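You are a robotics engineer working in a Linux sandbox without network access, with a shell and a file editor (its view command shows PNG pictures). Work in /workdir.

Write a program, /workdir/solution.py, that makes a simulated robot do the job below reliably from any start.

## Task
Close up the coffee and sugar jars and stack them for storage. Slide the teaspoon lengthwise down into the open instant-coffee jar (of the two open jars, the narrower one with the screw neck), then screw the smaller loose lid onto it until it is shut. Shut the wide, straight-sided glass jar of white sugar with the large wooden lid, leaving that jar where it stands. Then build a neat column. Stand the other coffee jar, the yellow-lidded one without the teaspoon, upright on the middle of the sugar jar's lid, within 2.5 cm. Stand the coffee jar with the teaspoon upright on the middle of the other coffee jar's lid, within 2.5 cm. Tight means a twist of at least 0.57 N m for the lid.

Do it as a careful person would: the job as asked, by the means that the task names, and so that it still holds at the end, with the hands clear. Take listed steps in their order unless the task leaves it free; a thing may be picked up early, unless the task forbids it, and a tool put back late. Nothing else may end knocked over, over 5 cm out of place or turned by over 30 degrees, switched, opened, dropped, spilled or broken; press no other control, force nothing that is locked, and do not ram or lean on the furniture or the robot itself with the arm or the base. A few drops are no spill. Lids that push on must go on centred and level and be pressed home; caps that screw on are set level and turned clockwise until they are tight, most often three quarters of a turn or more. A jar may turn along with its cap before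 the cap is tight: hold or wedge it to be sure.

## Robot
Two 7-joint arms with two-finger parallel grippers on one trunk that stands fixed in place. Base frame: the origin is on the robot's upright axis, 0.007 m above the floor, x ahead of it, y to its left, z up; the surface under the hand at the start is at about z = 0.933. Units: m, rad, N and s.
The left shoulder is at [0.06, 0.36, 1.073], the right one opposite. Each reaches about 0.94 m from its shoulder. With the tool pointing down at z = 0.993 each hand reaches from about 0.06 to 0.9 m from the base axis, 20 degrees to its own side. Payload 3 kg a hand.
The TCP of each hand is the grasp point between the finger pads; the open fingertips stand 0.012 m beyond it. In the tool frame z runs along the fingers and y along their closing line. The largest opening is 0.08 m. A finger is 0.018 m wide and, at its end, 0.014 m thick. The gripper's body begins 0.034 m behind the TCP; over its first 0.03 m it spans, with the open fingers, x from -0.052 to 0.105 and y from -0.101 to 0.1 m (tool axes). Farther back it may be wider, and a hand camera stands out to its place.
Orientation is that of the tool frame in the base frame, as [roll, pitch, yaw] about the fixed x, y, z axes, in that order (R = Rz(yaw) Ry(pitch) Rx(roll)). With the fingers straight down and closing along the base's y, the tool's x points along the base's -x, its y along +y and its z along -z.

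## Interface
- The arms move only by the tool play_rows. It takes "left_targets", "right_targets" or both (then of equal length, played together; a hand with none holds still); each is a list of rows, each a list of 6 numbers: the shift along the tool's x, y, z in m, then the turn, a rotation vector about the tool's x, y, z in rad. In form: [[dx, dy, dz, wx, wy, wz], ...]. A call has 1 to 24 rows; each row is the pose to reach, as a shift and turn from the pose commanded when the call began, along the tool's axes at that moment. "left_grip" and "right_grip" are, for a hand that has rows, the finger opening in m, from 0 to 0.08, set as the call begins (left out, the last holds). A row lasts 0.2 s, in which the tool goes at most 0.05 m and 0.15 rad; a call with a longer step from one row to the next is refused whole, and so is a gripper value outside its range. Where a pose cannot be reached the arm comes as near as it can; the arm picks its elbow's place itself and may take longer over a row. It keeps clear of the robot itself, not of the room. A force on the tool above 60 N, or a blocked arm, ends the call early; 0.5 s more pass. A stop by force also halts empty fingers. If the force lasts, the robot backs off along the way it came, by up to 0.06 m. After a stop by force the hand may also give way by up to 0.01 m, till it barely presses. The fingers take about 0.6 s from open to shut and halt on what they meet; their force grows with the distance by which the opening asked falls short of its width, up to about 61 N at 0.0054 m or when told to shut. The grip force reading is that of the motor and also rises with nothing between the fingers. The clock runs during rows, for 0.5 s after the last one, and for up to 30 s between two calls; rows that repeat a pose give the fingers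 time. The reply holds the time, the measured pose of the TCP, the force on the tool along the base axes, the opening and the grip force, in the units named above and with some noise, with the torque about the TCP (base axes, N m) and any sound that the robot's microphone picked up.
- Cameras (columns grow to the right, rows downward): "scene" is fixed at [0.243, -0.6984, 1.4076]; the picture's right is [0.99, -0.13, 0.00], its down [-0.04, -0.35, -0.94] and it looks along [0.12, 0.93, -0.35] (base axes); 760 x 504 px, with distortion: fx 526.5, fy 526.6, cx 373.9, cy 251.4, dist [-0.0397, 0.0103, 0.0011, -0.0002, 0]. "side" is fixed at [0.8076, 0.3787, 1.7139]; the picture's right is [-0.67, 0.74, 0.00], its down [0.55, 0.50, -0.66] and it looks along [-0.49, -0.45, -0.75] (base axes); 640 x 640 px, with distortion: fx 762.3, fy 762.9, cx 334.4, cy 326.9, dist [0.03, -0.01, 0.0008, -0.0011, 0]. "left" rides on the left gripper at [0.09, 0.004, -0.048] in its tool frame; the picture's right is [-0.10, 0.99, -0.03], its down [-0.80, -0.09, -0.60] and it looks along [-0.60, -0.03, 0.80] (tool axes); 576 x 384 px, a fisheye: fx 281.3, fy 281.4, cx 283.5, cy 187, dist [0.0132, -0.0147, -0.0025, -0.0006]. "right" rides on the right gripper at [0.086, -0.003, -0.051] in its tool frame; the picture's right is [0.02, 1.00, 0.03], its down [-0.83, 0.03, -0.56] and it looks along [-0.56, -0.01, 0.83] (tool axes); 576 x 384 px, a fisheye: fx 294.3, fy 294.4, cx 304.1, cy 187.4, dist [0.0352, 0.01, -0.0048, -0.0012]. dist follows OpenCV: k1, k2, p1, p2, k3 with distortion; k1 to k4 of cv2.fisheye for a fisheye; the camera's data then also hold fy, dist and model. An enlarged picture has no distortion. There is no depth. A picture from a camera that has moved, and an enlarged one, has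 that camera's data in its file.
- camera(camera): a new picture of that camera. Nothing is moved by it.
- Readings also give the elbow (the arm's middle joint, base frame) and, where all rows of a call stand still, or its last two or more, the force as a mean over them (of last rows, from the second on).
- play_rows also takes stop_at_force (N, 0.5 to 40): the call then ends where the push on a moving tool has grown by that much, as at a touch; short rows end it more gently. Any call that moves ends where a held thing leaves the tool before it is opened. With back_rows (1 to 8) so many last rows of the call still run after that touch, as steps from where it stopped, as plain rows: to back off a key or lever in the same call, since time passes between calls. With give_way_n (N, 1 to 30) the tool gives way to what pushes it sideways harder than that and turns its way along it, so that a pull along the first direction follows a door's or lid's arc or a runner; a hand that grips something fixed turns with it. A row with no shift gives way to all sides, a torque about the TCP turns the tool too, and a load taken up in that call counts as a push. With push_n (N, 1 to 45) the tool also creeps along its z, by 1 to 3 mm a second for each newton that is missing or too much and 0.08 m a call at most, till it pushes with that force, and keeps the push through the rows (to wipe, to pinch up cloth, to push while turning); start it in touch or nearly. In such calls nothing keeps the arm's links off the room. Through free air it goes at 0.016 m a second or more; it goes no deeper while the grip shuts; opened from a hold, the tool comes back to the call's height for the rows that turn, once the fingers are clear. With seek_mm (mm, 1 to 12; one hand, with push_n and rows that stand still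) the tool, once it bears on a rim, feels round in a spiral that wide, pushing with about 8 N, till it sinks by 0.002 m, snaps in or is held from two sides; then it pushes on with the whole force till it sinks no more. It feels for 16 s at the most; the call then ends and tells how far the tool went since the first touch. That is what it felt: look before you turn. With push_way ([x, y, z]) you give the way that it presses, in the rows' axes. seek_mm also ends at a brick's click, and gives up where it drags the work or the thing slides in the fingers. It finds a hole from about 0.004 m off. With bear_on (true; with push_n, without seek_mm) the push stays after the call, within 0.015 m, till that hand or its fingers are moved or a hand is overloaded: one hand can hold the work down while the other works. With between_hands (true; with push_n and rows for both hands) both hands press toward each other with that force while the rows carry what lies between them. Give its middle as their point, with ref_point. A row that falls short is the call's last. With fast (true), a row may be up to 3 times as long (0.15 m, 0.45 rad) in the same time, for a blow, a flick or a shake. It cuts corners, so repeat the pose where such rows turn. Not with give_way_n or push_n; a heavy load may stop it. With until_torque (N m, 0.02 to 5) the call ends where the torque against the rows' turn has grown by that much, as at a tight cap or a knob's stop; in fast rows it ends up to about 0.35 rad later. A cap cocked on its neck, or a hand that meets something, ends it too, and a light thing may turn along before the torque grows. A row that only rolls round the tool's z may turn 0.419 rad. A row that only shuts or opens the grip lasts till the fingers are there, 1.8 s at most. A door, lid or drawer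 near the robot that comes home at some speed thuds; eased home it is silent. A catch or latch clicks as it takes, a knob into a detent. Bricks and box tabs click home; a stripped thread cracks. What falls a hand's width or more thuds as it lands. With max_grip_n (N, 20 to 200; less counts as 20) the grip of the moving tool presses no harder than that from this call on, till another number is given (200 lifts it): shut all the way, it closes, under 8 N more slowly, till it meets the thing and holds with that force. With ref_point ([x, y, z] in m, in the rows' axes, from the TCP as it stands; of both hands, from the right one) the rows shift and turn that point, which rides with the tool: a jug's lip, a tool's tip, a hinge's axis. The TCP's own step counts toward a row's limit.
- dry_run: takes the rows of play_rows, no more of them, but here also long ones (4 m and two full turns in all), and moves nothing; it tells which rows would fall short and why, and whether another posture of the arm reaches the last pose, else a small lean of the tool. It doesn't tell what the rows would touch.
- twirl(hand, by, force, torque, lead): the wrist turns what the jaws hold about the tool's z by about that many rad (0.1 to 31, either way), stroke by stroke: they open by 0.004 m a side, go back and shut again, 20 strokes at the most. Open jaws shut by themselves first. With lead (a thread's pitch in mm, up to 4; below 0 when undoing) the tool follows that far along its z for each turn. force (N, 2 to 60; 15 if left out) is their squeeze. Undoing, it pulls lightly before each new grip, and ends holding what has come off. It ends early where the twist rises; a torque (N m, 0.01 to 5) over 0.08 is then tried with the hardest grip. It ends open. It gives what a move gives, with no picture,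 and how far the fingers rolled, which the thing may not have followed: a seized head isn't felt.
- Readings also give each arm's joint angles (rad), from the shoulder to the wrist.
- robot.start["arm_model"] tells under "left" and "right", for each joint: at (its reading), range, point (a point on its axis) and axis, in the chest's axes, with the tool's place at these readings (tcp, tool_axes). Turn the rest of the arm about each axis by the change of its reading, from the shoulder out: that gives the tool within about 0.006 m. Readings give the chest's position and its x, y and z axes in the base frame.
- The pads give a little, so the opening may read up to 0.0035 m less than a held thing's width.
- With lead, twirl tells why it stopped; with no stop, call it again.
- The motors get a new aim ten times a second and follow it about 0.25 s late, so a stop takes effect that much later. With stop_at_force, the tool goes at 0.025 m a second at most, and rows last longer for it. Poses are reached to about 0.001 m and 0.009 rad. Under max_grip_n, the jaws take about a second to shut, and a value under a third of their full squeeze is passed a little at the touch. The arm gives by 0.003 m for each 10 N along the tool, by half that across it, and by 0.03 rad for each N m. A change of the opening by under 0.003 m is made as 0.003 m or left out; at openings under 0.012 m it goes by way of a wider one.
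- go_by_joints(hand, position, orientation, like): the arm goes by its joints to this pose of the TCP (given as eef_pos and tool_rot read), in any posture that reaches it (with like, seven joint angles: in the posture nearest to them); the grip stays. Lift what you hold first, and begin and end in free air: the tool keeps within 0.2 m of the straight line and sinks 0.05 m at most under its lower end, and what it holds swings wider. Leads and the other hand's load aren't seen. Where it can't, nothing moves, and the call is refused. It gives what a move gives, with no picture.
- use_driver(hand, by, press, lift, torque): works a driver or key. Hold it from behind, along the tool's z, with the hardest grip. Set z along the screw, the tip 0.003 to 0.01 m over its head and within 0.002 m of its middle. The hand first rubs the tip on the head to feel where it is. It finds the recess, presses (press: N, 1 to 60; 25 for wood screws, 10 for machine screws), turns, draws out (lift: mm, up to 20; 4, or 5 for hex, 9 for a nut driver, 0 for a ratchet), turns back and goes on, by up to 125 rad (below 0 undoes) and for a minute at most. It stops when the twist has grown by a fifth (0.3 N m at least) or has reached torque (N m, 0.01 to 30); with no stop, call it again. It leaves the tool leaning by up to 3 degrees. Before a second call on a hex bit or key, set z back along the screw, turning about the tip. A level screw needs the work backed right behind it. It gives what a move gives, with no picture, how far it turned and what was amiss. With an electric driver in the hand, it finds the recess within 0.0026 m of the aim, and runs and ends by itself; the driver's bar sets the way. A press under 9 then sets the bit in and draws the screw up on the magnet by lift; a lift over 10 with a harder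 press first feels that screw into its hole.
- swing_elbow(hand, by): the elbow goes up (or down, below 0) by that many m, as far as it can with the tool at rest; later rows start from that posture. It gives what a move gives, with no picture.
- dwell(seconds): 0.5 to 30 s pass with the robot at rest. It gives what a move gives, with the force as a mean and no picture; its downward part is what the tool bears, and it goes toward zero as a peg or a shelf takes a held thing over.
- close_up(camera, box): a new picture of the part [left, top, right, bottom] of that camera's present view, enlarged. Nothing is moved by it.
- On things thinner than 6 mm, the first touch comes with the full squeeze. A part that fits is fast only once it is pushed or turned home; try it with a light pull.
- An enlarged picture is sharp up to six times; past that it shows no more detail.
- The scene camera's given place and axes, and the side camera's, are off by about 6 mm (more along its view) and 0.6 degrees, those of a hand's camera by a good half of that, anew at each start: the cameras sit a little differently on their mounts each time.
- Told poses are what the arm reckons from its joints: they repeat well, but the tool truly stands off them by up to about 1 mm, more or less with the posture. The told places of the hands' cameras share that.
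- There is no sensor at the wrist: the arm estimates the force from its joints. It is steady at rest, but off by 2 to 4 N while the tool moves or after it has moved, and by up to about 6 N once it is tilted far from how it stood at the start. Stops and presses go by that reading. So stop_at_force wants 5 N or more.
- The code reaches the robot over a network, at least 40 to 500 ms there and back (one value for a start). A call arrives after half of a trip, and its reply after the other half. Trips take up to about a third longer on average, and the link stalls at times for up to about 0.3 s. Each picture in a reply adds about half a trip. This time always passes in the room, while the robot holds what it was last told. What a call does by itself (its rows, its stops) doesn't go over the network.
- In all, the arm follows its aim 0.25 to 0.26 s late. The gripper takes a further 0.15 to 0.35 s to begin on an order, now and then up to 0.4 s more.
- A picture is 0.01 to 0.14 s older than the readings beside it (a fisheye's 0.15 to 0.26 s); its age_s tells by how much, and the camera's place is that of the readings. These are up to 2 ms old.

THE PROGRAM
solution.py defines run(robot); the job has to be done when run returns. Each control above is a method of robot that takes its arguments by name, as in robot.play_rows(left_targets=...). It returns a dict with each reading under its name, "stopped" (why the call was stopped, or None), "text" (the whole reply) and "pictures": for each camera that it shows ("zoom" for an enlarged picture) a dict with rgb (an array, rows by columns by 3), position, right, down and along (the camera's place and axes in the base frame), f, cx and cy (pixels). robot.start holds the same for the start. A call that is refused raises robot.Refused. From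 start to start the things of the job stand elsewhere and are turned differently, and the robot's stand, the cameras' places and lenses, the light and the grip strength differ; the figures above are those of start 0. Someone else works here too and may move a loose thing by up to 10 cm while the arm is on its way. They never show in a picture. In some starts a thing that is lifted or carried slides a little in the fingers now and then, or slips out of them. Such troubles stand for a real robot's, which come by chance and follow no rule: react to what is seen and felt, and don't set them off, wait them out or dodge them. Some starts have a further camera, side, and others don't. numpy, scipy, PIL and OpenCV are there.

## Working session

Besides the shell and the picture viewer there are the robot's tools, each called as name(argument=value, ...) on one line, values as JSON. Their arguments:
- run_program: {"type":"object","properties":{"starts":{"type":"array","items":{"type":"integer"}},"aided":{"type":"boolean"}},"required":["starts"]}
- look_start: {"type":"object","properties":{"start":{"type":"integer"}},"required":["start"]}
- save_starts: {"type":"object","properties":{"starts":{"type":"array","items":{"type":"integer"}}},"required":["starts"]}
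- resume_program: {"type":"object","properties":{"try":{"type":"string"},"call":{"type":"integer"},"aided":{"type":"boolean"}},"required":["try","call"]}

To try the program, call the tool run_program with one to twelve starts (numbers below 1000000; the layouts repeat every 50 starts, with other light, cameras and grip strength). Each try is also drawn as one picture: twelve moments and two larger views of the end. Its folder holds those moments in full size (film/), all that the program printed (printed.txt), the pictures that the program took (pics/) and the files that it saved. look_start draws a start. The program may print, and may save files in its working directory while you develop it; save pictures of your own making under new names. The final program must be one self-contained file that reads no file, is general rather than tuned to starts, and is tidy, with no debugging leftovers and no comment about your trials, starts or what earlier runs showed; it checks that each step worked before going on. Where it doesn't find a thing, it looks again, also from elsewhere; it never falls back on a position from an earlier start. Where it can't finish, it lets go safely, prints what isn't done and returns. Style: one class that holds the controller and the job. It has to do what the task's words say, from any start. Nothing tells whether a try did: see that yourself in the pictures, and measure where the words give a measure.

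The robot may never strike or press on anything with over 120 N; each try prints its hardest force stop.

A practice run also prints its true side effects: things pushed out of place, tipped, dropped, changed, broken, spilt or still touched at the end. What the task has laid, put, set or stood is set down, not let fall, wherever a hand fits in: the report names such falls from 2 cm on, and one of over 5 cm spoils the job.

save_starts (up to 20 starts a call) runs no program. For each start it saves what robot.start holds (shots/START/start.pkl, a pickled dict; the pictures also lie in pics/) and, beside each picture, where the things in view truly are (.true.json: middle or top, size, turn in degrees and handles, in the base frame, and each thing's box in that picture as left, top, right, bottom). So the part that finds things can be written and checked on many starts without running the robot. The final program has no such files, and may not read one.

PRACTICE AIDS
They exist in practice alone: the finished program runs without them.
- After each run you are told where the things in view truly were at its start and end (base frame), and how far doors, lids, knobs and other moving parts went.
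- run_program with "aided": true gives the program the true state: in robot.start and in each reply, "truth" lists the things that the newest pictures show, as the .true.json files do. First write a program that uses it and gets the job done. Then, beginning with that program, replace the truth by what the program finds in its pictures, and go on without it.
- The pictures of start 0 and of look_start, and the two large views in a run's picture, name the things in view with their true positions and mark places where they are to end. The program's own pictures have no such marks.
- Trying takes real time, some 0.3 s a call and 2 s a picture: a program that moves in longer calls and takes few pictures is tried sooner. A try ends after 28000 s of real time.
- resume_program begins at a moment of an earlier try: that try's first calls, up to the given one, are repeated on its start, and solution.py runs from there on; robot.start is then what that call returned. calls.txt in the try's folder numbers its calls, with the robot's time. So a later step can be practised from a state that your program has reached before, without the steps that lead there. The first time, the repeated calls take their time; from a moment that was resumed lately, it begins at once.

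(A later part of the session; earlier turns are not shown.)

```bash
cd /workdir; cat src/a_head.py src/d_motion.py
```

```text
"""Put the teaspoon into the open coffee jar, close both open jars and stack the three jars.

A tool pose is (x, y, z, heading, tilt). The closing line of the fingers is always level;
heading is the compass direction of the hand's camera side, and a positive tilt leans the
fingers that way (camera side up).
"""
import contextlib
import itertools
import re
from functools import partial

import cv2
import numpy as np
from scipy.spatial.transform import Rotation

HANDS = ("left", "right")
OTHER = {"left": "right", "right": "left"}
SIDE = {"left": 1.0, "right": -1.0}
OPEN = 0.08
TIP_AHEAD, TIP_HALF_WIDTH = 0.012, 0.009
TABLE_GUESS = 0.94
CLEAR = 0.23  # least height over the table at which an empty hand moves about
WRIST_BEHIND, WRIST_ASIDE, EASY_REACH = 0.207, 0.088, 0.69
SHOULDER_LIMIT = 1.25
HOPELESS = 100.0  # cost of a move that cannot be made

# Nominal (radius, height) of the round things: the open coffee jar, its loose cap, the full
# coffee jar, the sugar jar and its wooden lid.
SIZES = {"jar": (0.04, 0.163), "cap": (0.0328, 0.026), "full": (0.04, 0.166),
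         "sugar": (0.05, 0.164), "wood": (0.05, 0.025)}
NAMES = {"wood": "wooden lid", "cap": "screw cap", "full": "full coffee jar", "sugar": "sugar jar",
         "jar": "open coffee jar", "spoon": "teaspoon"}
# Where each estimated quantity begins in the covariance: camera mounts, table height, things.
SLOT = {"left": 0, "right": 6, "table": 12, **{name: 13 + 3 * i for i, name in enumerate(NAMES)}}
# The part of each that shows a clear outline: radius, lower and upper height.
OUTLINES = {"jar": (0.0295, 0.162, 0.162), "cap": (0.0327, 0.0, 0.025), "full": (0.0327, 0.14, 0.165),
            "sugar": (0.05, 0.163, 0.163), "wood": (0.05, 0.011, 0.0235)}
# The teaspoon from the handle's end to the bowl's tip: place along it, half width, height when lying.
SPOON = np.array([(-70, 1.5, 2), (-66, 4.7, 2), (-15, 3.2, 7), (20, 2.1, 9), (23.5, 3, 9), (27, 8, 9), (33, 12, 10),
                  (44, 14.3, 11), (54, 13, 12), (63, 9.3, 13), (70, 3, 14)]) / 1000
SPOON_LENGTH = 0.14
# The same for a shut coffee jar on its side, from its foot to the top of its cap.
FALLEN = np.array([(-70, 40, 43), (-45, 40, 43), (-15, 37, 43), (20, 40, 43), (50, 31, 42), (57, 32.7, 42),
                   (83, 32.7, 42), (83, 26, 59), (83, 14, 69), (83, 1, 72)]) / 1000
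PROFILES = {"spoon": SPOON, "fallen": FALLEN}
# Least scores of a thing's likeness in the survey, and of its outline.
LIKE_ENOUGH = {"wood": 0.1, "cap": 0.2, "full": 0.2, "sugar": 0.15, "jar": 0.025, "spoon": 0.15, "fallen": 0.15}
PLAIN_ENOUGH = {"wood": 0.35, "cap": 0.4, "full": 0.42, "sugar": 0.18, "jar": 0.33, "spoon": 0.24, "fallen": 0.2}
SHIFT_PRICES = {"wood": 4, "full": 6, "jar": 10, "fallen": HOPELESS}  # what moving a thing aside has to save
LOADS = {"spoon": 0.11, "jar": 0.12, "full": 0.12}  # extra height that a held thing needs
CAP_WIDTHS = (0.061, 0.072)  # what the fingers read on a cap; the bare neck is narrower
CAP_HOLD = 0.012  # depth of the TCP under a cap's top: held higher up, a cap can catch on a pad
WAIST_BELOW = 0.086  # from there down to the waist of the shut jar
PITCH, STROKE = 0.004, 3.8
TIGHT, TIGHT_ENOUGH = 0.9, 0.72  # the twist aimed at, and the one that will do where the pads slip
LID_GAP, LID_SQUEEZE = 0.05, 0.008
FIRM_PUSH, MOST_PUSH = 25, 50

MAP_STEP = 0.003
MAP = np.dstack(np.meshgrid(np.arange(0.1, 1.0, MAP_STEP), np.arange(-0.6, 0.6, MAP_STEP), indexing="ij"))
TABLE_MIDDLE = (np.abs(MAP - [0.62, 0.05]) < [0.2, 0.4]).all(-1)
AROUND = MAP_STEP * (np.arange(-32, 33)[:, None] + 1j * np.arange(-32, 33))  # offsets on the map, as x + iy
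# Where the survey looks down from: x, y and the heading that is preferred there.
VIEWPOINTS = ((0.38, 0.22, np.pi), (0.52, 0.26, np.pi / 2), (0.62, 0.08, np.pi / 2),
              (0.62, -0.1, -np.pi / 2), (0.52, -0.3, -np.pi / 2), (0.38, -0.18, np.pi))

HEADINGS, FINE_HEADINGS = (np.radians(np.arange(0, 360, step)) for step in (30, 12))
SPOTS = np.array(list(itertools.product(np.arange(0.24, 0.7, 0.02), np.arange(-0.4, 0.42, 0.02))))
MEETING_PLACES = np.array([(0.45, 0.0), (0.42, 0.12), (0.42, -0.12), (0.54, 0.04)])
LID_TILTS = np.radians([(-18, -18), (-28, -28), (-10, -28), (-28, -10), (45, 45), (45, -28), (-28, 45)])
# Grips on the spoon: turn of the camera side from the bowl, tilt and price.
SPOON_GRIPS = ((0, 0, 0), (0, -0.26, 0.1), (0, -0.5, 0.6), (0, 0.26, 0.8),
               (np.pi, 0.3, 1.0), (np.pi, 0.52, 0.5), (np.pi, 0.76, 1.0))
# Grips on a fallen jar's cap: turn of the camera side from the cap's top, and tilt.
RAISING_GRIPS = np.radians([(0, -15), (0, -28), (180, 45), (180, 58)])

# The hand and wrist as balls (x, y, z, radius) in the tool frame.
HAND_BALLS = np.array(
    [(0, y, -0.056, 0.025) for y in np.linspace(-0.081, 0.081, 7)]
    + [(0, y, -0.083, 0.031) for y in np.linspace(-0.074, 0.074, 5)]
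    + [(-0.040, 0, -0.063, 0.023), (0.092, 0, -0.065, 0.022), (0.050, 0, -0.085, 0.014),
       (0, 0.07, -0.118, 0.030), (0, -0.07, -0.118, 0.030), (0, 0, -0.13, 0.048),
       (0, 0, -0.17, 0.048), (0, 0, -0.21, 0.052), (0, 0, -0.25, 0.046)])
MAST = (0.0, 0.0, 0.09, 2.0)
FINGERS, WRIST, LINKS = 4, 21, 25  # where fingers, hand and wrist end among an arm's balls


class Trouble(Exception):
    """A step did not work out."""


class Blocked(Trouble):
    """The arms have no clear way to do a move."""


def wrap(angle):
    return (angle + np.pi) % (2 * np.pi) - np.pi


def compass(angle):
    return np.stack([np.cos(angle), np.sin(angle)], -1)


def axes_of(pose):
    """Tool axes (as matrix columns) of one pose or many."""
    pose = np.asarray(pose, float)
    c, s = np.cos(pose[..., 3]), np.sin(pose[..., 3])
    ct, st = np.cos(pose[..., 4]), np.sin(pose[..., 4])
    return np.stack([np.stack([ct * c, ct * s, st], -1), np.stack([s, -c, 0 * c], -1),
                     np.stack([st * c, st * s, -ct], -1)], -1)


def roll_pitch_yaw(axes):
    """Fixed-axis angles of a frame, sound also where its x axis is upright."""
    yaw = np.arctan2(axes[1, 0], axes[0, 0])
    rest = Rotation.from_euler("z", -yaw).as_matrix() @ axes
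    return [float(np.arctan2(-rest[1, 2], rest[1, 1])), float(np.arctan2(-rest[2, 0], rest[0, 0])), float(yaw)]


def pose_at(point, heading, tilt, in_tool=(0, 0, 0)):
    """The pose that brings the tool-frame point in_tool to the given point."""
    pose = np.array([*point, heading, tilt], float)
    pose[:3] -= axes_of(pose) @ np.asarray(in_tool, float)
    return pose


def at_height(pose, z):
    return np.array([pose[0], pose[1], z, pose[3], pose[4]])


def raised(pose, dz):
    return at_height(pose, pose[2] + dz)


def stage(paths, key):
    return {hand: path[key] for hand, path in paths.items()}


def alike(pose, other):
    change = np.subtract(pose, other)
    return np.linalg.norm(change[:3]) < 0.04 and np.linalg.norm(wrap(change[3:])) < 0.6


def backed(pose, distance):
    """The pose drawn back along its own fingers."""
    return pose_at(pose[:3], pose[3], pose[4], (0, 0, distance))


class Job:
    """The controller and the job."""

    def __init__(self, robot):
        self.robot = robot
        self.now = dict(robot.start)
        chest = np.array(self.now["chest position"])
        self.arms = {hand: arm_from(self.now["arm_model"][hand], chest) for hand in HANDS}
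        self.fixed_cameras = np.array([picture["position"] for name, picture
                                       in self.now["pictures"].items() if name not in HANDS])
        self.aim = {hand: np.array([0, 0, 0, np.pi, 0]) for hand in HANDS}
        self.aim_axes = {}
        for hand in HANDS:
            self.take_measured_aim(hand)
        self.lenses = {hand: self.lens_of(hand) for hand in HANDS}
        self.mount = {hand: np.zeros(6) for hand in HANDS}
        self.table = TABLE_GUESS
        self.things = {}
        self.doubt = np.diag(np.r_[np.repeat([0.003, 0.007] * 2, 3), 0.02, np.zeros(3 * len(NAMES))] ** 2)
        self.looks = {name: name for name in NAMES}
        self.not_at = []
        self.room = self.clutter = np.zeros(MAP.shape[:2], np.float32)
        self.yaws = {}
        self.held = {}
        self.rests = {}
        self.parked = set()
        self.last_begun = {}
        self.shunned = []
        self.spoon_offered = False
        self.lid_caught = False

    # ------------------------------------------------------------ readings and moves

    def call(self, control, **arguments):
        reply = getattr(self.robot, control)(**arguments)
        self.now.update(reply)
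        for sound in re.findall(r"\b(snap|pop)\b", "".join(re.findall("heard:.*", reply["text"]))):
            self.lid_caught = sound == "snap"
        return reply

    def reading(self, hand, name):
        return np.array(self.now[f"{hand}_{name}"], float)

    def tool_axes(self, hand):
        return Rotation.from_euler("xyz", self.reading(hand, "tool_rot")).as_matrix()

    def measured(self, hand):
        axes, heading = self.tool_axes(hand), self.aim[hand][3]
        heading += wrap(np.arctan2(axes[0, 1], -axes[1, 1]) - heading)
        return np.r_[self.reading(hand, "eef_pos"), heading, np.arctan2(axes[2, 0], -axes[2, 2])]

    def take_measured_aim(self, hand):
        self.aim[hand], self.aim_axes[hand] = self.measured(hand), self.tool_axes(hand)

    def take_aim(self, hand, pose):
        self.aim[hand], self.aim_axes[hand] = np.array(pose, float), axes_of(pose)

    def move(self, goals, speed=0.15, gap=None, **options):
        """Move one hand or both on straight lines. Returns why the move was stopped, if it was."""
        lines = {hand: (self.aim[hand], np.asarray(goal) - self.aim[hand]) for hand, goal in goals.items()}
        askew = {hand: Rotation.from_matrix(axes_of(self.aim[hand]).T @ self.aim_axes[hand]).as_rotvec()
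                 for hand in goals}
        length = max(max(np.linalg.norm(change[:3]), 0.28 * (np.linalg.norm(change[3:]) + np.linalg.norm(askew[hand])))
                     for hand, (_, change) in lines.items())
        count = int(length / (0.2 * speed)) + 1
        steps = np.r_[0.3, 0.7, np.ones(count - 2), 0.7, 0.3] if count > 2 else np.ones(count)
        self.parked -= set(goals)
        for shares in np.array_split(np.cumsum(steps) / steps.sum(), -(-len(steps) // 21)):
            arguments = dict(options)
            for hand, (origin, change) in lines.items():
                poses, axes = origin + shares[:, None] * change, self.aim_axes[hand]
                rest = Rotation.from_rotvec((1 - shares[:, None] / shares[-1]) * askew.pop(hand, np.zeros(3)))
                turns = (Rotation.from_matrix(axes.T @ axes_of(poses)) * rest).as_rotvec()
                arguments[f"{hand}_targets"] = np.c_[(poses[:, :3] - self.aim[hand][:3]) @ axes, turns].tolist()
                if gap is not None:
                    arguments[f"{hand}_grip"] = float(gap)
            reply = self.call("play_rows", **arguments)
            stopped = reply["stopped"] or ("out of reach" if "out of reach" in reply["text"] else None)
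            for hand, (origin, change) in lines.items():
                if not stopped:
                    self.take_aim(hand, origin + shares[-1] * change)
                elif "row's line" in stopped:
                    way = change * [1, 1, 1, 0.01, 0.01]
                    share = (self.measured(hand) - origin) @ way / max(change @ way, 1e-12)
                    self.take_aim(hand, origin + share * change)
                else:
                    self.take_measured_aim(hand)
            if stopped:
                return stopped
        return None

    def go(self, goals, speed=0.15, gap=None, **options):
        """A move that is expected to arrive."""
        stopped = self.move(goals, speed, gap, **options)
        if stopped:
            raise Trouble(f"a move ended early ({stopped})")

    def creep(self, goals):
        """A slow move through what should be free air."""
        self.go(goals, 0.025, stop_at_force=9)

    def feel(self, hand):
        """The force and the torque on a hand at rest, as six numbers."""
        self.call("dwell", seconds=0.6)
        return np.r_[self.reading(hand, "contact_force"), self.reading(hand, "torque")]

    def grip(self, hand, gap, force=200):
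        """Set the finger opening and return the one that results."""
        self.call("play_rows", max_grip_n=force,
                  **{f"{hand}_targets": [[0.0] * 6], f"{hand}_grip": float(min(gap, OPEN))})
        return float(self.reading(hand, "finger_gap"))

    def fly(self, hand, pose, posture):
        """Go to a pose in the given posture, by hops short enough to stay on the checked way."""
        self.parked.discard(hand)
        for longest in (1.5, 0.7, 0.3):
            start = self.reading(hand, "joint angles")
            _, (lift,) = self.flights(hand, posture[None], self.reading(OTHER[hand], "joint angles"))
            hops = int(np.abs((posture - start) * [1.5, 1.5, 1, 1, 1, 1, 0.5]).max() / longest) + 1
            way = on_the_way(start, posture, lift, np.linspace(0, 1, max(hops, 4 * (lift > 0)) + 1)[1:, None])
            points, axes = (np.array(part) for part in forward(self.arms[hand], way)[:2])
            points[-1], axes[-1] = pose[:3], axes_of(pose)
            try:
                for q, point, tool in zip(way, points, axes):
                    stopped = self.call("go_by_joints", hand=hand, position=point.tolist(), like=q.tolist(),
                                        orientation=roll_pitch_yaw(tool))["stopped"]
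                    self.take_measured_aim(hand)
                    if stopped:
                        raise Trouble(f"the {hand} arm was stopped ({stopped})")
            except self.robot.Refused:
                continue
            self.take_aim(hand, pose)
            return
        raise Trouble(f"the {hand} arm found no way to its pose")

    # ------------------------------------------------------------ planning

    def posts(self, skip=()):
        """The known things as upright cylinders (x, y, radius, top)."""
        posts = []
        for name in SIZES.keys() & self.things.keys() - {*skip, *self.held.values()}:
            (radius, height), place = SIZES[name], self.things[name]
            if self.looks[name] == "fallen":
                posts += [(*(place[:2] + along * compass(self.yaws[name])), radius, place[2] + 2 * radius)
                          for along in (-0.05, 0, 0.05)]
            else:
                posts.append((*place[:2], radius, place[2] + height))
        return posts

    def posture_cost(self, hand, q, gap, skip, beside, load=0.0, comfortable=0.04):
        """The cost of postures. The hand itself may come near the things in skip.

        beside is the other arm's posture, or None; load is how far a held thing stands out.
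        """
        arm = self.arms[hand]
        centres, radii = arm_balls(arm, q, gap)
        body = [(*arm["points"][0][:2], 0.09, arm["points"][0][2] + 0.09), MAST]
        clearances = [
            post_clearance(centres[:, :FINGERS] - [0, 0, load], radii[:FINGERS], self.posts(skip)),
            post_clearance(centres[:, FINGERS:WRIST], radii[FINGERS:WRIST], self.posts(skip)),
            post_clearance(centres[:, WRIST:], radii[WRIST:], self.posts()),
            post_clearance(centres[:, :LINKS], radii[:LINKS], body),
            (centres[:, WRIST:, 2] - radii[WRIST:]).min(1) - self.table,
            ball_clearance(centres, radii, self.fixed_cameras[None], 0.07)]
        if beside is not None:
            others, _ = arm_balls(self.arms[OTHER[hand]], beside[None], gap)
            clearances.append(ball_clearance(centres, radii, others[:, FINGERS:], radii[FINGERS:]))
        low_over_clutter = on_map(self.clutter, centres) * ramp(centres[..., 2] - radii - self.table, 0.12, 0)
        return strain(arm, q) + crowding(np.min(clearances, axis=0), comfortable) + 9 * low_over_clutter.max(1)

    def flights(self, hand, postures, beside):
        """The cost of going to each posture, and how far the shoulder had best lift on the way."""
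        now, load = self.reading(hand, "joint angles"), LOADS.get(self.held.get(hand), 0.0)
        best, lifts = np.full(len(postures), np.inf), np.zeros(len(postures))
        for lift in (0.0, 0.25, 0.5):
            dear = np.flatnonzero(best > 6 * lift)
            cost = 2 * lift + 0.5 * np.max([
                self.posture_cost(hand, on_the_way(now, postures[dear], lift, share), OPEN, (), beside, load, 0.07)
                for share in np.linspace(0.1, 1, 10)], axis=0)
            lifts[dear[cost < best[dear]]] = lift
            best[dear] = np.minimum(best[dear], cost)
        return best, lifts

    def rate(self, hand, paths, gap, skip, beside, from_here):
        """The cost of each path of key poses, and the postures at those poses."""
        arm, count = self.arms[hand], len(paths)
        now = self.reading(hand, "joint angles")
        if from_here:
            q, cost = np.tile(now, (count, 1)), np.zeros(count)
        else:
            paths, swivels = np.tile(paths, (3, 1, 1)), np.repeat([0, -0.7, 0.7], count)
            q, miss = first_posture(arm, paths[:, 0], swivels)
            cost = HOPELESS * (miss > 0.002)
        postures = [q]
        for start, end in zip(paths.transpose(1, 0, 2), paths.transpose(1, 0, 2)[1:]):
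            steps = int(np.abs((end - start) / [0.03, 0.03, 0.04, 0.25, 0.2]).max()) + 1
            q = q.copy()
            for share in np.linspace(0, 1, steps + 1)[1:]:
                live = cost < HOPELESS
                q[live], miss = inverse(arm, q[live], (start + share * (end - start))[live], 2)
                cost[live] = np.maximum(cost[live], self.posture_cost(hand, q[live], gap, skip, beside)
                                        + HOPELESS * (miss > 0.002))
            postures.append(q)
        if not from_here:
            live = cost < HOPELESS
            cost[live] += self.flights(hand, postures[0][live], beside)[0]
            cost += 0.25 * np.linalg.norm((postures[0] - now) * [1, 1, 1, 1, 1, 1, 0.4], axis=1)
        cost = cost.reshape(-1, count)
        return cost.min(0), np.stack(postures, 1)[cost.argmin(0) * count + np.arange(count)]

    def aloft(self, hand, pose):
        """A pose over the given one that is clear of the jars and within easy reach."""
        lowest = self.table + CLEAR + LOADS.get(self.held.get(hand), 0.0)
        high = at_height(pose, max(pose[2], lowest + 0.07))
        fingers = axes_of(pose)[:, 2]
        for _ in range(25):
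            wrist = high[:3] - WRIST_BEHIND * fingers - self.arms[hand]["points"][0]
            along = wrist @ fingers
            stretch = np.hypot(along, np.linalg.norm(wrist - along * fingers) - WRIST_ASIDE)
            if stretch < EASY_REACH or high[2] < pose[2] + 0.01:
                break
            high[:3] -= 0.01 * (np.array([0, 0, 1]) if high[2] > lowest else wrist * [1, 1, 0] / np.hypot(*wrist[:2]))
        return high

    def weigh(self, options, gap=OPEN, skip=(), from_here=()):
        """The costs of options, each a pair of {hand: key poses} and a price of its own.

        Also returns the postures to begin them in. The hands in from_here stand at their first
        pose already; the others come from aloft and go back there.
        """
        costs = np.array([price for _, price in options], float)
        for hand, pose in self.shunned:
            costs += [3 * (hand in paths and alike(paths[hand][0], pose)) for paths, _ in options]
        postures = [{} for _ in options]
        alone = len(options[0][0]) == 1
        for hand, other in OTHER.items():
            users = [i for i, (paths, _) in enumerate(options) if hand in paths and costs[i] < HOPELESS / 2]
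            if users:
                paths = [options[i][0][hand] for i in users]
                if not from_here:
                    paths = [[self.aloft(hand, path[0]), *path, self.aloft(hand, path[-1])] for path in paths]
                beside = self.reading(other, "joint angles") if other in self.held else self.rests.get(other)
                cost, q = self.rate(hand, np.array(paths, float), gap, skip, beside if alone else None,
                                    hand in from_here)
                costs[users] += cost
                for i, posture in zip(users, q):
                    postures[i][hand] = posture
        for i in np.flatnonzero((costs < HOPELESS / 2) & (not alone)):
            (left, radii), (right, _) = (arm_balls(self.arms[hand], postures[i][hand], gap) for hand in HANDS)
            costs[i] += crowding(ball_clearance(left[:, FINGERS:], radii[FINGERS:],
                                                right[:, FINGERS:], radii[FINGERS:]).min(), 0.03)
        return costs, postures

    def plan(self, options, purpose, gap=OPEN, skip=(), from_here=()):
        """The paths of the cheapest option, and the postures to begin them in."""
        costs, postures = self.weigh(options, gap, skip, from_here)
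        best = int(costs.argmin())
        self.note(purpose, costs)
        if costs[best] >= HOPELESS / 2:
            raise Blocked(f"no clear way to {purpose}")
        return ({hand: np.array(path, float) for hand, path in options[best][0].items()},
                {hand: q[0] for hand, q in postures[best].items()})

    def begin(self, options, purpose, gap=None, skip=()):
        """Plan a move, clear an idle arm away and go to the first poses. Returns the paths."""
        self.rise()
        paths, postures = self.plan(options, purpose, gap or OPEN, skip)
        order = sorted(paths, key=lambda hand: (hand not in self.held, -SIDE[hand] * paths[hand][0, 1]))
        paths = {hand: paths[hand] for hand in order}
        self.park(OTHER[order[0]])
        self.last_begun = stage(paths, 0)
        for hand, path in paths.items():
            self.fly(hand, self.aloft(hand, path[0]), postures[hand])
            if gap and hand not in self.held:
                self.grip(hand, gap)
        if any(self.aim[hand][2] > path[0][2] for hand, path in paths.items()):
            self.go(stage(paths, 0), 0.09)
        return paths

    def rise(self):
        """Bring hands that are down among the things aloft, and away from the column."""
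        goals = {hand: self.aloft(hand, self.aim[hand]) for hand in HANDS}
        goals = {hand: goal for hand, goal in goals.items() if goal[2] > self.aim[hand][2] + 0.03}
        if goals:
            self.go(goals)
        for hand, (x, y, _, top) in itertools.product(HANDS, self.posts()):
            here = self.aim[hand]
            if top > self.table + CLEAR and np.linalg.norm(here[:2] - [x, y]) < 0.17:
                ends = [np.r_[[x, y] + 0.22 * compass(way), here[2:]] for way in HEADINGS]
                options = [({hand: [here, end]}, 10 * np.linalg.norm(end[:2] - [0.25, SIDE[hand] * 0.5]))
                           for end in ends]
                self.go(stage(self.plan(options, "leave the column", from_here=(hand,))[0], 1), 0.12)

    def park(self, hand):
        """Take an empty hand out to its own side, well away from where the column grows."""
        if hand in self.parked or hand in self.held:
            return
        options = []
        for rank, (x, y) in enumerate(((0.36, 0.50), (0.30, 0.62), (0.42, 0.66), (0.22, 0.72))):
            pose = np.array([x, SIDE[hand] * y, self.table + 0.45, np.pi + SIDE[hand] * 0.5, 0])
            near = sum(max(0, 0.36 - np.linalg.norm(pose[:2] - place[:2])) for place in self.things.values())
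            options.append(({hand: [pose]}, 0.3 * rank + 30 * near))
        paths, postures = self.plan(options, "park an arm")
        self.fly(hand, paths[hand][0], postures[hand])
        self.rests[hand] = postures[hand]
        self.parked.add(hand)
```

```bash
cd /workdir; cat src/f_job.py | head -330
```

```text
    # ------------------------------------------------------------ taking and setting down

    def reach_for(self, name, grasps, gap=OPEN, make_room=True):
        """Bring one hand or both close over a thing and see that it is still there.

        grasps gives the options, whose paths begin with a hovering and a gripping pose.
        """
        for turn in range(7):
            self.locate(name)
            if self.looks[name] == "fallen":
                self.stand_up(name)
                continue
            if make_room and turn < 4 and self.make_room(name, grasps, gap, ["jar", "full"] + [name] * (name == "wood")):
                continue
            paths = self.begin(grasps(), f"reach the {NAMES[name]}", gap, (name,))
            if self.still_there(next(iter(paths)), name):
                return paths
        raise Trouble(f"the {NAMES[name]} does not stay where it was seen")

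    def make_room(self, name, grasps, gap, movable):
        """If a thing is hard to get at, shift one of the movable things. Tells whether it did."""
        self.rise()
        _, shifts = self.best_shifts([other for other in movable if self.on_table(other)],
                                     lambda: self.weigh(grasps(), gap, (name,))[0].min(), HOPELESS / 2)
        for other, spot in shifts[:1]:
            self.drag_lid(spot) if other == "wood" else self.carry(other, spot, make_room=False)
        return bool(shifts)

    def best_shifts(self, movable, cost_of, limit):
        """The least cost, up to a limit, of shifting the movable things in turn and going on; and those shifts."""
        if not movable:
            return min(cost_of(), limit), []
        name, was = movable[0], self.things[movable[0]]
        best, shifts = self.best_shifts(movable[1:], cost_of, limit)
        for spot in self.free_spots(name)[:10 if name == "wood" else 2]:
            price = SHIFT_PRICES[self.looks[name]] + 6 * np.linalg.norm(spot - was)
            if price + 1 < best:
                options = self.lid_strokes(spot) if name == "wood" else self.jar_grasps(name, spot)
                price += 0.5 * self.weigh(options, OPEN, (name,))[0].min()
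            if price + 1 < best:
                self.things[name] = spot
                cost, later = self.best_shifts(movable[1:], cost_of, best - price)
                self.things[name] = was
                if price + cost < best - 0.01:
                    best, shifts = price + cost, [(name, spot), *later]
        return best, shifts

    def free_spots(self, name):
        """Bare places on the table for a thing: the roomiest and handiest first."""
        here, slides = self.things[name][:2], name == "wood"
        others = np.array([place[:2] for other, place in self.things.items() if other != name])
        way = here + np.linspace(0.3 if slides else 1, 1, 8)[:, None, None] * (SPOTS - here)
        apart = np.linalg.norm(way[:, :, None] - others, axis=3)
        price = (3 * (ramp(apart[-1], 0.24 if slides else 0.4, 0) ** 2).sum(1) + ramp(on_map(self.room, SPOTS), 0.1, -0.1)
                 + np.linalg.norm(SPOTS - [0.45, 0.05], axis=1) + 0.5 * np.linalg.norm(SPOTS - here, axis=1))
        free = (apart.min((0, 2)) > 0.11) & (on_map(self.room, way).min(0) > (0.045 if slides else 0.07))
        spots = []
        for spot in SPOTS[free][price[free].argsort()]:
            if all(np.linalg.norm(spot - other[:2]) > 0.05 for other in [here, *spots]):
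                spots.append(np.r_[spot, self.table])
        return spots

    def touch_down(self, hand, height, margin=0.012):
        """Lower the hand until it meets something at about that height; returns how far above."""
        if self.aim[hand][2] > height + margin:
            self.go({hand: at_height(self.aim[hand], height + margin)}, 0.06)
        stopped = self.move({hand: at_height(self.aim[hand], height - 0.012)}, 0.008, stop_at_force=6)
        if not stopped or "row's line" not in stopped:
            raise Trouble(stopped or f"nothing was felt under the {hand} hand")
        return self.measured(hand)[2] - height

    def seize(self, hand, name, least, most, force=200):
        """Shut the fingers on a thing that has to be between least and most wide."""
        before = self.reading(hand, "finger_gap")
        if not least < self.grip(hand, 0, force) < most:
            self.grip(hand, before)
            raise Trouble(f"the fingers missed the {NAMES[name]}")
        self.held[hand] = name

    def lift(self, hand):
        """Raise what a hand has seized a little, and set it back if it has slid to the fingertips."""
        start, width = self.aim[hand], self.reading(hand, "finger_gap")
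        self.go({hand: raised(start, 0.035)}, 0.05)
        if abs(self.reading(hand, "finger_gap") - width) > 0.0012:
            self.touch_down(hand, start[2], 0.035)
            self.release(hand)
            raise Trouble(f"the {hand} hand has lost its firm hold")

    def release(self, hand, gap=OPEN):
        """Loosen the fingers, and then open them."""
        if gap > self.grip(hand, self.reading(hand, "finger_gap") + 0.005):
            self.grip(hand, gap)
        self.held.pop(hand, None)

    def jar_grasps(self, name, foot):
        """Ways to take a jar by its top and stand it with its foot at the given point."""
        options, top = [], self.top_of(name) - [0, 0, CAP_HOLD + 0.004]
        goal = top + foot - self.things[name]
        high = max(goal[2] + 0.03, top[2] + 0.21 * self.on_table(name))
        for hand, heading, swing, tilt in itertools.product(HANDS, HEADINGS, (0, -0.7, 0.7),
                                                            np.radians([0, 25, 45, 65, 80])):
            grasp, stand = (pose_at(point, turn, tilt, (0, 0, 0.002 + 0.003 * tilt))
                            for point, turn in ((top, heading), (goal, heading + swing)))
            options.append(({hand: [raised(grasp, 0.07), grasp, at_height(grasp, high), at_height(stand, high),
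                                    stand, raised(backed(stand, 0.06), 0.03)]}, tilt + 0.2 * abs(swing)))
        return options

    def carry(self, name, foot, make_room=True):
        (hand, path), = self.reach_for(name, lambda: self.jar_grasps(name, foot), OPEN, make_room).items()
        _, grasp, lifted, over, stand, away = path
        self.creep({hand: grasp})
        self.seize(hand, name, 0.054, 0.072)
        self.lift(hand)
        self.go({hand: lifted})
        self.go({hand: over}, 0.12)
        self.touch_down(hand, stand[2], 0.025)
        self.release(hand)
        self.place(name, foot)
        self.go({hand: away}, 0.06)

    def stand_up(self, name):
        """Take a fallen jar by its cap and raise it, with the edge of its foot just over the table."""
        def raisings():
            (radius, height), yaw, options = SIZES[name], self.yaws[name], []
            angles = np.linspace(0, np.pi / 2, 5)
            caps = self.things[name] + np.c_[np.outer((height / 2 - CAP_HOLD) * np.cos(angles), compass(yaw)),
                                             (radius - 0.002) * np.cos(angles) + (height - 0.004) * np.sin(angles)]
            for hand, (turn, tilt) in itertools.product(HANDS, RAISING_GRIPS):
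                arc = [pose_at(cap, yaw + turn, tilt + np.cos(turn) * angle, (0, 0, 0.003))
                       for cap, angle in zip(caps, angles)]
                options.append(({hand: [raised(arc[0], 0.08), *arc, raised(backed(arc[-1], 0.06), 0.03)]}, 0))
            return options

        if self.make_room(name, raisings, OPEN, list({"full", "jar"} - {name})):
            return
        (hand, (_, grasp, *arc, away)), = self.begin(raisings(), f"raise the {NAMES[name]}", OPEN, (name,)).items()
        self.creep({hand: grasp})
        self.seize(hand, name, 0.054, 0.072)
        for pose in arc:
            self.go({hand: pose}, 0.06)
        self.touch_down(hand, arc[-1][2] - 0.008)
        self.release(hand)
        self.looks[name] = "full"
        self.place(name, self.things[name])
        self.go({hand: away}, 0.06)

    def put_down(self, hand):
        """Set what hangs under the hand on the table: where there is most room, or where it came from."""
        name, here, options = self.held[hand], self.aim[hand], []
        spots = self.free_spots(name)[:3] + [np.r_[self.things[name][:2], self.table]] * self.on_table(name)
        hold = np.array([0, 0, SIZES[name][1] - CAP_HOLD if name in SIZES else 0.014])
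        for (rank, spot), swing in itertools.product(enumerate(spots), np.arange(-3, 3.1, 0.25)):
            stand = pose_at(spot + hold, here[3] + swing, 0.76 if name == "spoon" else here[4])
            over = raised(stand, 0.195)
            options.append(({hand: [here, at_height(here, max(here[2], over[2])), over, stand, raised(stand, 0.06)]},
                            0.5 * rank + 0.1 * abs(swing)))
        _, up, over, stand, away = self.plan(options, f"put the {NAMES[name]} down", from_here=(hand,))[0][hand]
        self.go({hand: up}, 0.1)
        self.go({hand: over})
        self.place(name, stand[:3] - hold)
        self.touch_down(hand, stand[2], 0.025)
        self.release(hand)
        self.go({hand: away}, 0.06)

    def meeting_places(self):
        """Places for the hands to meet, each with a price that is low over bare table."""
        return zip(MEETING_PLACES, 2 * ramp(on_map(self.room, MEETING_PLACES), 0.1, 0))

    # ------------------------------------------------------------ the teaspoon

    def spoon_insertions(self, hand):
        x, y, rim = self.top_of("jar")
        return [({hand: [[x, y, rim + height, heading, 0] for height in (SPOON_LENGTH + 0.015, -0.01, 0.05)]}, 0)
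                for heading in HEADINGS]

    def spoon_grasps(self):
        """Grips across the stem that leave the end of the handle free for the other hand."""
        options = []
        for hand in HANDS:
            later = self.weigh(self.spoon_insertions(OTHER[hand]), 0.02, ("jar",))[0].min()
            for along, (turn, tilt, price) in itertools.product((-0.02, -0.012, -0.004), SPOON_GRIPS):
                point = [*(self.things["spoon"][:2] + along * compass(self.yaws["spoon"])), self.table]
                grasp = pose_at(point, self.yaws["spoon"] + turn, tilt, (-np.sign(tilt) * TIP_HALF_WIDTH, 0, TIP_AHEAD))
                options.append(({hand: [raised(grasp, 0.06), grasp, raised(grasp, 0.06)]},
                                later + price + 60 * (along + 0.02)))
        return options

    def pick_spoon(self):
        """Take the spoon off the table. Returns the hand, and the handle's end and way in its frame."""
        (hand, (hover, grasp, _)), = self.reach_for("spoon", self.spoon_grasps, 0.035).items()
        felt = self.touch_down(hand, grasp[2])
        self.go({hand: raised(self.aim[hand], 0.001)}, 0.02)
        self.seize(hand, "spoon", 0.003, 0.016, 40)
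        self.correct({"table": np.eye(1)}, np.array([felt]), 0.0006 ** 2)
        way = np.r_[compass(self.yaws["spoon"]), 0]
        end = np.r_[self.things["spoon"][:2], self.table + 0.005] - SPOON_LENGTH / 2 * way
        end, way = (end - self.measured(hand)[:3]) @ self.tool_axes(hand), way @ self.tool_axes(hand)
        self.go({hand: hover}, 0.06)
        return hand, end, way

    def hand_over(self, giver, end, way):
        """Let the other hand take the end of the handle, in line with its fingers."""
        taker, options = OTHER[giver], []
        for ((x, y), price), heading, slant in itertools.product(self.meeting_places(), HEADINGS, np.radians([25, 50])):
            point, facing = [x, y, self.table + 0.38], np.sign(way[0])
            offer = pose_at(point, heading + np.pi * (facing < 0), facing * slant - np.arctan2(way[0], way[2]),
                            end + 0.004 * way)
            for take in (pose_at(point, heading, slant), pose_at(point, heading + np.pi, -slant)):
                options.append(({giver: [offer, offer, backed(offer, 0.1)],
                                 taker: [backed(take, 0.14), take, take]}, price))
        paths = self.begin(options, "hand the teaspoon over", 0.035)
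        self.go({taker: paths[taker][1]}, 0.08)
        self.seize(taker, "spoon", 0.004, 0.016, 40)
        self.release(giver, 0.035)
        self.go({giver: paths[giver][2]})
        return taker

    def insert_spoon(self):
        hand = self.hand_over(*self.pick_spoon())
        self.spoon_offered = True
        _, inside, out = self.reach_for("jar", partial(self.spoon_insertions, hand), 0.02, make_room=False)[hand]
        self.move({hand: inside}, 0.025, stop_at_force=6)
        if self.aim[hand][2] > inside[2] + 0.03:
            raise Trouble("the teaspoon met something on its way into the jar")
        self.release(hand, 0)
        self.go({hand: out}, 0.04)

    def stow_spoon(self):
        if not (self.spoon_offered and self.spoon_in_jar()):
            self.insert_spoon()
            if not self.spoon_in_jar():
                self.locate("jar")
                raise Trouble("the teaspoon does not show in the jar")
        del self.things["spoon"], self.looks["spoon"]

    # ------------------------------------------------------------ the screw cap

    def screwings(self, hands, stroke=STROKE):
        x, y, top = self.top_of("jar")
        keys = ((0.13, 0), (-CAP_HOLD, 0), (-CAP_HOLD, stroke), (0.19, stroke))
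        return [({hand: [[x, y, top + height, heading - turn, 0] for height, turn in keys]}, 0)
                for hand, heading in itertools.product(hands, FINE_HEADINGS)]

    def cap_grasps(self):
        options = []
        for hand in HANDS:
            later = self.weigh(self.screwings([hand]), OPEN, ("jar",))[0].min()
            for heading in FINE_HEADINGS:
                grasp = pose_at(self.top_of("cap") - [0, 0, CAP_HOLD], heading, 0)
                options.append(({hand: [raised(grasp, 0.07), grasp, raised(grasp, 0.07)]}, later))
        return options

    def seat_cap(self, hand, seat):
        """Lower the cap over the neck. Where it lands on the rim, the torque tells which way it is off."""
        for _ in range(14):
            if self.touch_down(hand, seat[2], 0.03) < 0.008:
                return
            on_rim = self.aim[hand]
            light = self.feel(hand)
            self.go({hand: raised(on_rim, -0.005)}, 0.02)
            twist = (self.feel(hand) - light)[3:]
            self.go({hand: raised(on_rim, 0.002)}, 0.02)
            self.go({hand: on_rim + [*(0.0008 * compass(np.arctan2(twist[0], -twist[1]))), 0.002, 0, 0]})
        raise Trouble("the cap did not drop over the neck")

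    def set_cap(self):
        (hand, (_, grasp, _)), = self.reach_for("cap", self.cap_grasps).items()
        self.creep({hand: grasp})
        self.seize(hand, "cap", *CAP_WIDTHS)
        self.lift(hand)
        path = self.reach_for("jar", partial(self.screwings, [hand]), make_room=False)[hand]
        self.seat_cap(hand, raised(path[1], 0.006))
        self.held[hand] = "jar"
        self.looks["jar"] = "full"
        del self.things["cap"], self.looks["cap"]

    def hand_on_cap(self, stroke):
        """The hand that holds the cap on its jar. If none does, one takes it with room for that stroke."""
        if not self.held:
            (hand, path), = self.reach_for("jar", partial(self.screwings, HANDS, stroke)).items()
            self.go({hand: raised(path[1], 0.05)}, 0.08)
            self.creep({hand: raised(path[1], -0.003)})
            self.seize(hand, "jar", *CAP_WIDTHS)
        return next(iter(self.held))

    def screw_cap(self):
        """Screw the cap down until it sinks no more and the jar turns along with it."""
        hand, drop = self.hand_on_cap(STROKE), PITCH * STROKE / (2 * np.pi)
        start = at_height(self.aim[hand], self.table + SIZES["jar"][1] - CAP_HOLD + 0.001)
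        for stroke in range(4):
            if stroke:
                self.release(hand)
                self.go({hand: start}, 0.2)
                self.seize(hand, "jar", *CAP_WIDTHS)
            self.go({hand: raised(self.aim[hand], -0.0035)}, 0.02)
            before = self.measured(hand)[2]
            self.go({hand: self.aim[hand] - [0, 0, drop, STROKE, 0]})
            self.go({hand: at_height(self.aim[hand], self.measured(hand)[2])}, 0.02)
            print("sunk", before - self.aim[hand][2])
            if stroke and before - self.aim[hand][2] < 0.8 * drop:
                return
        raise Trouble("the cap does not run down its thread")

    def tighten_cap(self):
        """Lift the jar by its cap, take its waist with the other hand and twist the cap tight."""
        hand, options = self.hand_on_cap(0), []
        self.lift(hand)
        self.go({hand: raised(self.aim[hand], 0.16)})
        helper, here = OTHER[hand], self.aim[hand]
        for ((x, y), price), back, side in itertools.product(self.meeting_places(), np.arange(-2.1, 4, 0.3), (0, np.pi)):
            top = np.array([x, y, self.table + 0.40, here[3] + back, 0])
            waist = pose_at(top[:3] - [0, 0, WAIST_BELOW], top[3] + side, -np.pi / 2, (0, 0, 0.007))
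            options.append(({hand: [here, top, top - [0, 0, 0, 1.2, 0]],
                             helper: [backed(waist, 0.14), waist, waist]}, price))
        paths, postures = self.plan(options, "hold the jar with both hands", from_here=(hand,))
        self.go({hand: paths[hand][1]})
        away, waist, _ = paths[helper]
        self.fly(helper, away, postures[helper])
        self.go({helper: waist}, 0.06, OPEN)
        self.seize(helper, "jar", 0.066, 0.079)
        self.twist(hand)
        self.release(helper)
        self.go({helper: away}, 0.08)
        self.park(helper)
        self.put_down(hand)

    def twist(self, hand):
        """Turn the cap against the other hand until both feel that it is tight."""
        def torque():
            return (self.feel(hand)[5] - self.reading(OTHER[hand], "torque")[2]) / 2
```

```bash
cd /workdir; cat src/f_job.py | tail -n +331; cat src/g_run.py
```

```text
        def turn(angle, **options):
            return self.move({hand: self.aim[hand] - [0, 0, PITCH * angle / (2 * np.pi), angle, 0]}, 0.03, **options)

        start = self.aim[hand]
        for _ in range(6):
            slack, felt = torque(), [0.0] * 3
            turn(0.8, until_torque=0.35)
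            while felt[-1] < TIGHT and start[3] - self.aim[hand][3] < 1.1 and len(felt) < 60:
                turn(0.01 + 0.03 * (TIGHT - felt[-1]))
                felt.append(torque() - slack)
                print("torque", felt[-1])
            if felt[-1] >= TIGHT or sorted(felt)[-3] > TIGHT_ENOUGH:
                return
            self.grip(hand, OPEN)
            self.go({hand: start})
            self.grip(hand, 0)
        raise Trouble("the cap did not become tight")

    # ------------------------------------------------------------ the wooden lid

    def lid_strokes(self, spot):
        keys = [(self.things["wood"], 0.06), (self.things["wood"], 0), (spot, 0), (spot, 0.06)]
        return [({hand: [pose_at(place + [0, 0, SIZES["wood"][1] + up], heading, 0, (-aside, 0, TIP_AHEAD))
                         for place, up in keys]}, 30 * aside)
                for hand, heading, aside in itertools.product(HANDS, FINE_HEADINGS, (0, 0.02))]

    def drag_lid(self, spot):
        """Slide the wooden lid over the table under two fingertips."""
        paths = self.reach_for("wood", partial(self.lid_strokes, spot), LID_GAP, make_room=False)
        (hand, (_, on, there, away)), = paths.items()
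        level = on[2] + self.touch_down(hand, on[2]) - 0.004
        self.go({hand: at_height(on, level)}, 0.02)
        self.go({hand: at_height(there, level)}, 0.05)
        self.go({hand: away}, 0.06)
        self.place("wood", spot)

    def lid_grasps(self):
        """Ways to carry the lid, which is too wide for one hand, between the fingertips of both."""
        edge, over = self.top_of("wood") - [0, 0, 0.007], self.top_of("sugar") + [0, 0, 0.05]
        reach = np.sqrt(SIZES["wood"][0] ** 2 - (LID_GAP / 2) ** 2)
        keys = [(edge + [0, 0, 0.07], 0, 0.012), (edge, 0, 0.012), (edge, 0, -LID_SQUEEZE),
                (np.r_[edge[:2], over[2]], 0, -LID_SQUEEZE), (over, 1, -LID_SQUEEZE), (over, 1, 0.03)]
        options = []
        for bearing, tilts, swing in itertools.product(np.radians(np.arange(-190, 11, 10)), LID_TILTS, (0, -0.6, 0.6)):
            paths = {hand: [] for hand in HANDS}
            for (point, arrived, out), (hand, tilt) in itertools.product(keys, zip(HANDS, tilts)):
                inward = bearing + np.pi * (hand == "right") + swing * arrived
                paths[hand].append(pose_at(point - (reach + out) * np.r_[compass(inward), 0], inward + np.pi * (tilt < 0),
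                                           tilt, (np.sign(tilt) * TIP_HALF_WIDTH, 0, TIP_AHEAD)))
            options.append((paths, abs(swing) + (tilts[0] != tilts[1])))
        return options

    def lay_lid(self):
        self.locate("sugar")
        paths = self.reach_for("wood", self.lid_grasps, LID_GAP)

        def hold(key, up, speed):
            self.go({hand: raised(pose, up) for hand, pose in stage(paths, key).items()}, speed)
            return np.linalg.norm((self.reading("left", "contact_force") - self.reading("right", "contact_force"))[:2]) / 2

        self.creep(stage(paths, 1))
        for key, up, speed in ((2, 0, 0.02), (2, 0.02, 0.04), (3, 0, 0.1), (4, 0, 0.1), (4, -0.02, 0.05)):
            if hold(key, up, speed) < 7:
                raise Trouble("the wooden lid is not between the hands")
        hold(4, -0.038, 0.015)
        hold(5, -0.038, 0.03)
        self.place("wood", self.top_of("sugar") - [0, 0, 0.009])
        hold(5, 0, 0.1)

    def press_lid(self):
        """Feel whether the lid lies level, and if so press it home. Otherwise returns its high side."""
        top = self.top_of("wood") + [0, 0, TIP_AHEAD]
        ways = compass(np.radians([60, 180, 300]))
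        points = np.vstack([top + 0.033 * np.c_[ways, np.zeros(3)], top])
        options = [({hand: [pose_at(point + [0, 0, 0.02], heading, 0) for point in points]}, 0)
                   for hand, heading in itertools.product(HANDS, HEADINGS)]
        (hand, path), = self.begin(options, "press the lid home", 0.004, ("sugar", "wood")).items()
        heights = []
        for hover in path:
            self.go({hand: at_height(self.aim[hand], hover[2])})
            self.go({hand: hover})
            heights.append(self.touch_down(hand, top[2], 0.02))
        print("heights", np.array(heights))
        level = self.lid_caught or np.ptp(heights) < 0.0025 and max(heights) < 0.006
        if level:
            self.push_down(hand)
        self.go({hand: raised(path[-1], 0.02)}, 0.05)
        return None if level else np.arctan2(*(heights[:3] @ ways)[::-1])

    def push_down(self, hand):
        """Press harder and harder, until the lid has snapped in under a firm push or the most is reached."""
        unloaded = self.feel(hand)[2]
        for _ in range(12):
            push = self.feel(hand)[2] - unloaded
            if push > (FIRM_PUSH if self.lid_caught else MOST_PUSH):
                return
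            self.go({hand: raised(self.aim[hand], -min(0.008, (MOST_PUSH + 3 - push) / 3500))}, 0.012)
        raise Trouble("the wooden lid could not be pressed home")

    def nudge_lid(self, side):
        """Push the lid from that side until it is flush with the jar's wall."""
        gap, rim = 0.06, self.top_of("sugar")
        flush = np.sqrt(SIZES["wood"][0] ** 2 - (gap / 2) ** 2) + TIP_HALF_WIDTH - 0.0015
        keys = ((0.025, 0.06), (0.025, 0.01), (0, 0.01), (0.015, 0.01), (0.015, 0.06))
        options = [({hand: [pose_at(rim + [*((flush + out) * compass(side + off)), up], side + off + turn, 0)
                            for out, up in keys]}, 10 * abs(off))
                   for hand, off, turn in itertools.product(HANDS, (0, -0.3, 0.3), (0, np.pi))]
        (hand, path), = self.begin(options, "centre the wooden lid", gap, ("sugar", "wood")).items()
        for pose, speed in zip(path[1:], (0.05, 0.01, 0.03, 0.1)):
            self.go({hand: pose}, speed)

    def shut_sugar(self):
        if self.on_table("wood"):
            self.lay_lid()
        for _ in range(5):
            high_side = self.press_lid()
            if high_side is None:
                return
            self.nudge_lid(high_side)
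        raise Trouble("the wooden lid does not lie level")

    # ------------------------------------------------------------ the column

    def stack(self, name, base):
        for _ in range(3):
            if not self.on_table(name):
                self.locate(name)
                if np.linalg.norm(self.things[name] - self.top_of(base)) < 0.012:
                    return
            if self.on_table(name):
                self.locate(base)
            if self.on_table("wood"):
                self.shut_sugar()
            if self.on_table(base):
                self.stack(base, "wood")
            self.carry(name, self.top_of(base))
        raise Trouble(f"the {NAMES[name]} does not stand on the middle of the {NAMES[base]}")

    # ------------------------------------------------------------ the whole job

    def take_stock(self):
        """Find all things, and make sure of the two glass jars before a hand goes down among them."""
        self.survey()
        self.locate("sugar")
        self.locate("jar")

    def recover(self):
        """After a mishap: draw the empty hands clear and set down what is still held."""
        self.call("dwell", seconds=2)
        for hand, name in list(self.held.items()):
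            if self.reading(hand, "finger_gap") < (0.0012 if name == "spoon" else 0.05):
                del self.held[hand]
                self.place(name, self.things[name])
            elif name != "spoon" and np.linalg.norm(self.aim[hand][:3] - self.top_of(name) + [0, 0, CAP_HOLD]) < 0.012:
                self.release(hand)
        if len(self.held) == 2:
            self.release(list(self.held)[1])
        for hand in set(HANDS) - set(self.held) - self.parked:
            pose = self.aim[hand]
            self.move({hand: backed(pose, 0.1) if self.held else raised(pose, 0.06)}, 0.06)
        for hand in list(self.held):
            self.move({hand: raised(self.aim[hand], 0.03)}, 0.05)
            self.park(OTHER[hand])
            self.rise()
            self.put_down(hand)

    def run(self):
        steps = [("finding the things", self.take_stock),
                 ("putting the teaspoon into the coffee jar", self.stow_spoon),
                 ("setting the cap on that jar", self.set_cap),
                 ("screwing the cap down", self.screw_cap),
                 ("tightening the cap", self.tighten_cap),
                 ("shutting the sugar jar", self.shut_sugar),
                 ("standing the full coffee jar on the sugar jar", lambda: self.stack("full", "wood")),
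                 ("standing the jar with the teaspoon on top", lambda: self.stack("jar", "full"))]
        failures = 0
        while steps and failures < 5:
            try:
                steps[0][1]()
                steps, failures = steps[1:], 0
            except (Trouble, self.robot.Refused) as trouble:
                say(f"Trouble {self.n} while {steps[0][0]}: {trouble}")
                failures += 1
                self.shunned += self.last_begun.items()
                with contextlib.suppress(Trouble, self.robot.Refused):
                    self.recover()
        with contextlib.suppress(Trouble, self.robot.Refused):
            self.rise()
            for hand in HANDS:
                self.park(hand)
        say("Not done: " + "; ".join(what for what, _ in steps) if steps else "The job is done.")


def run(robot):
    Job(robot).run()
```

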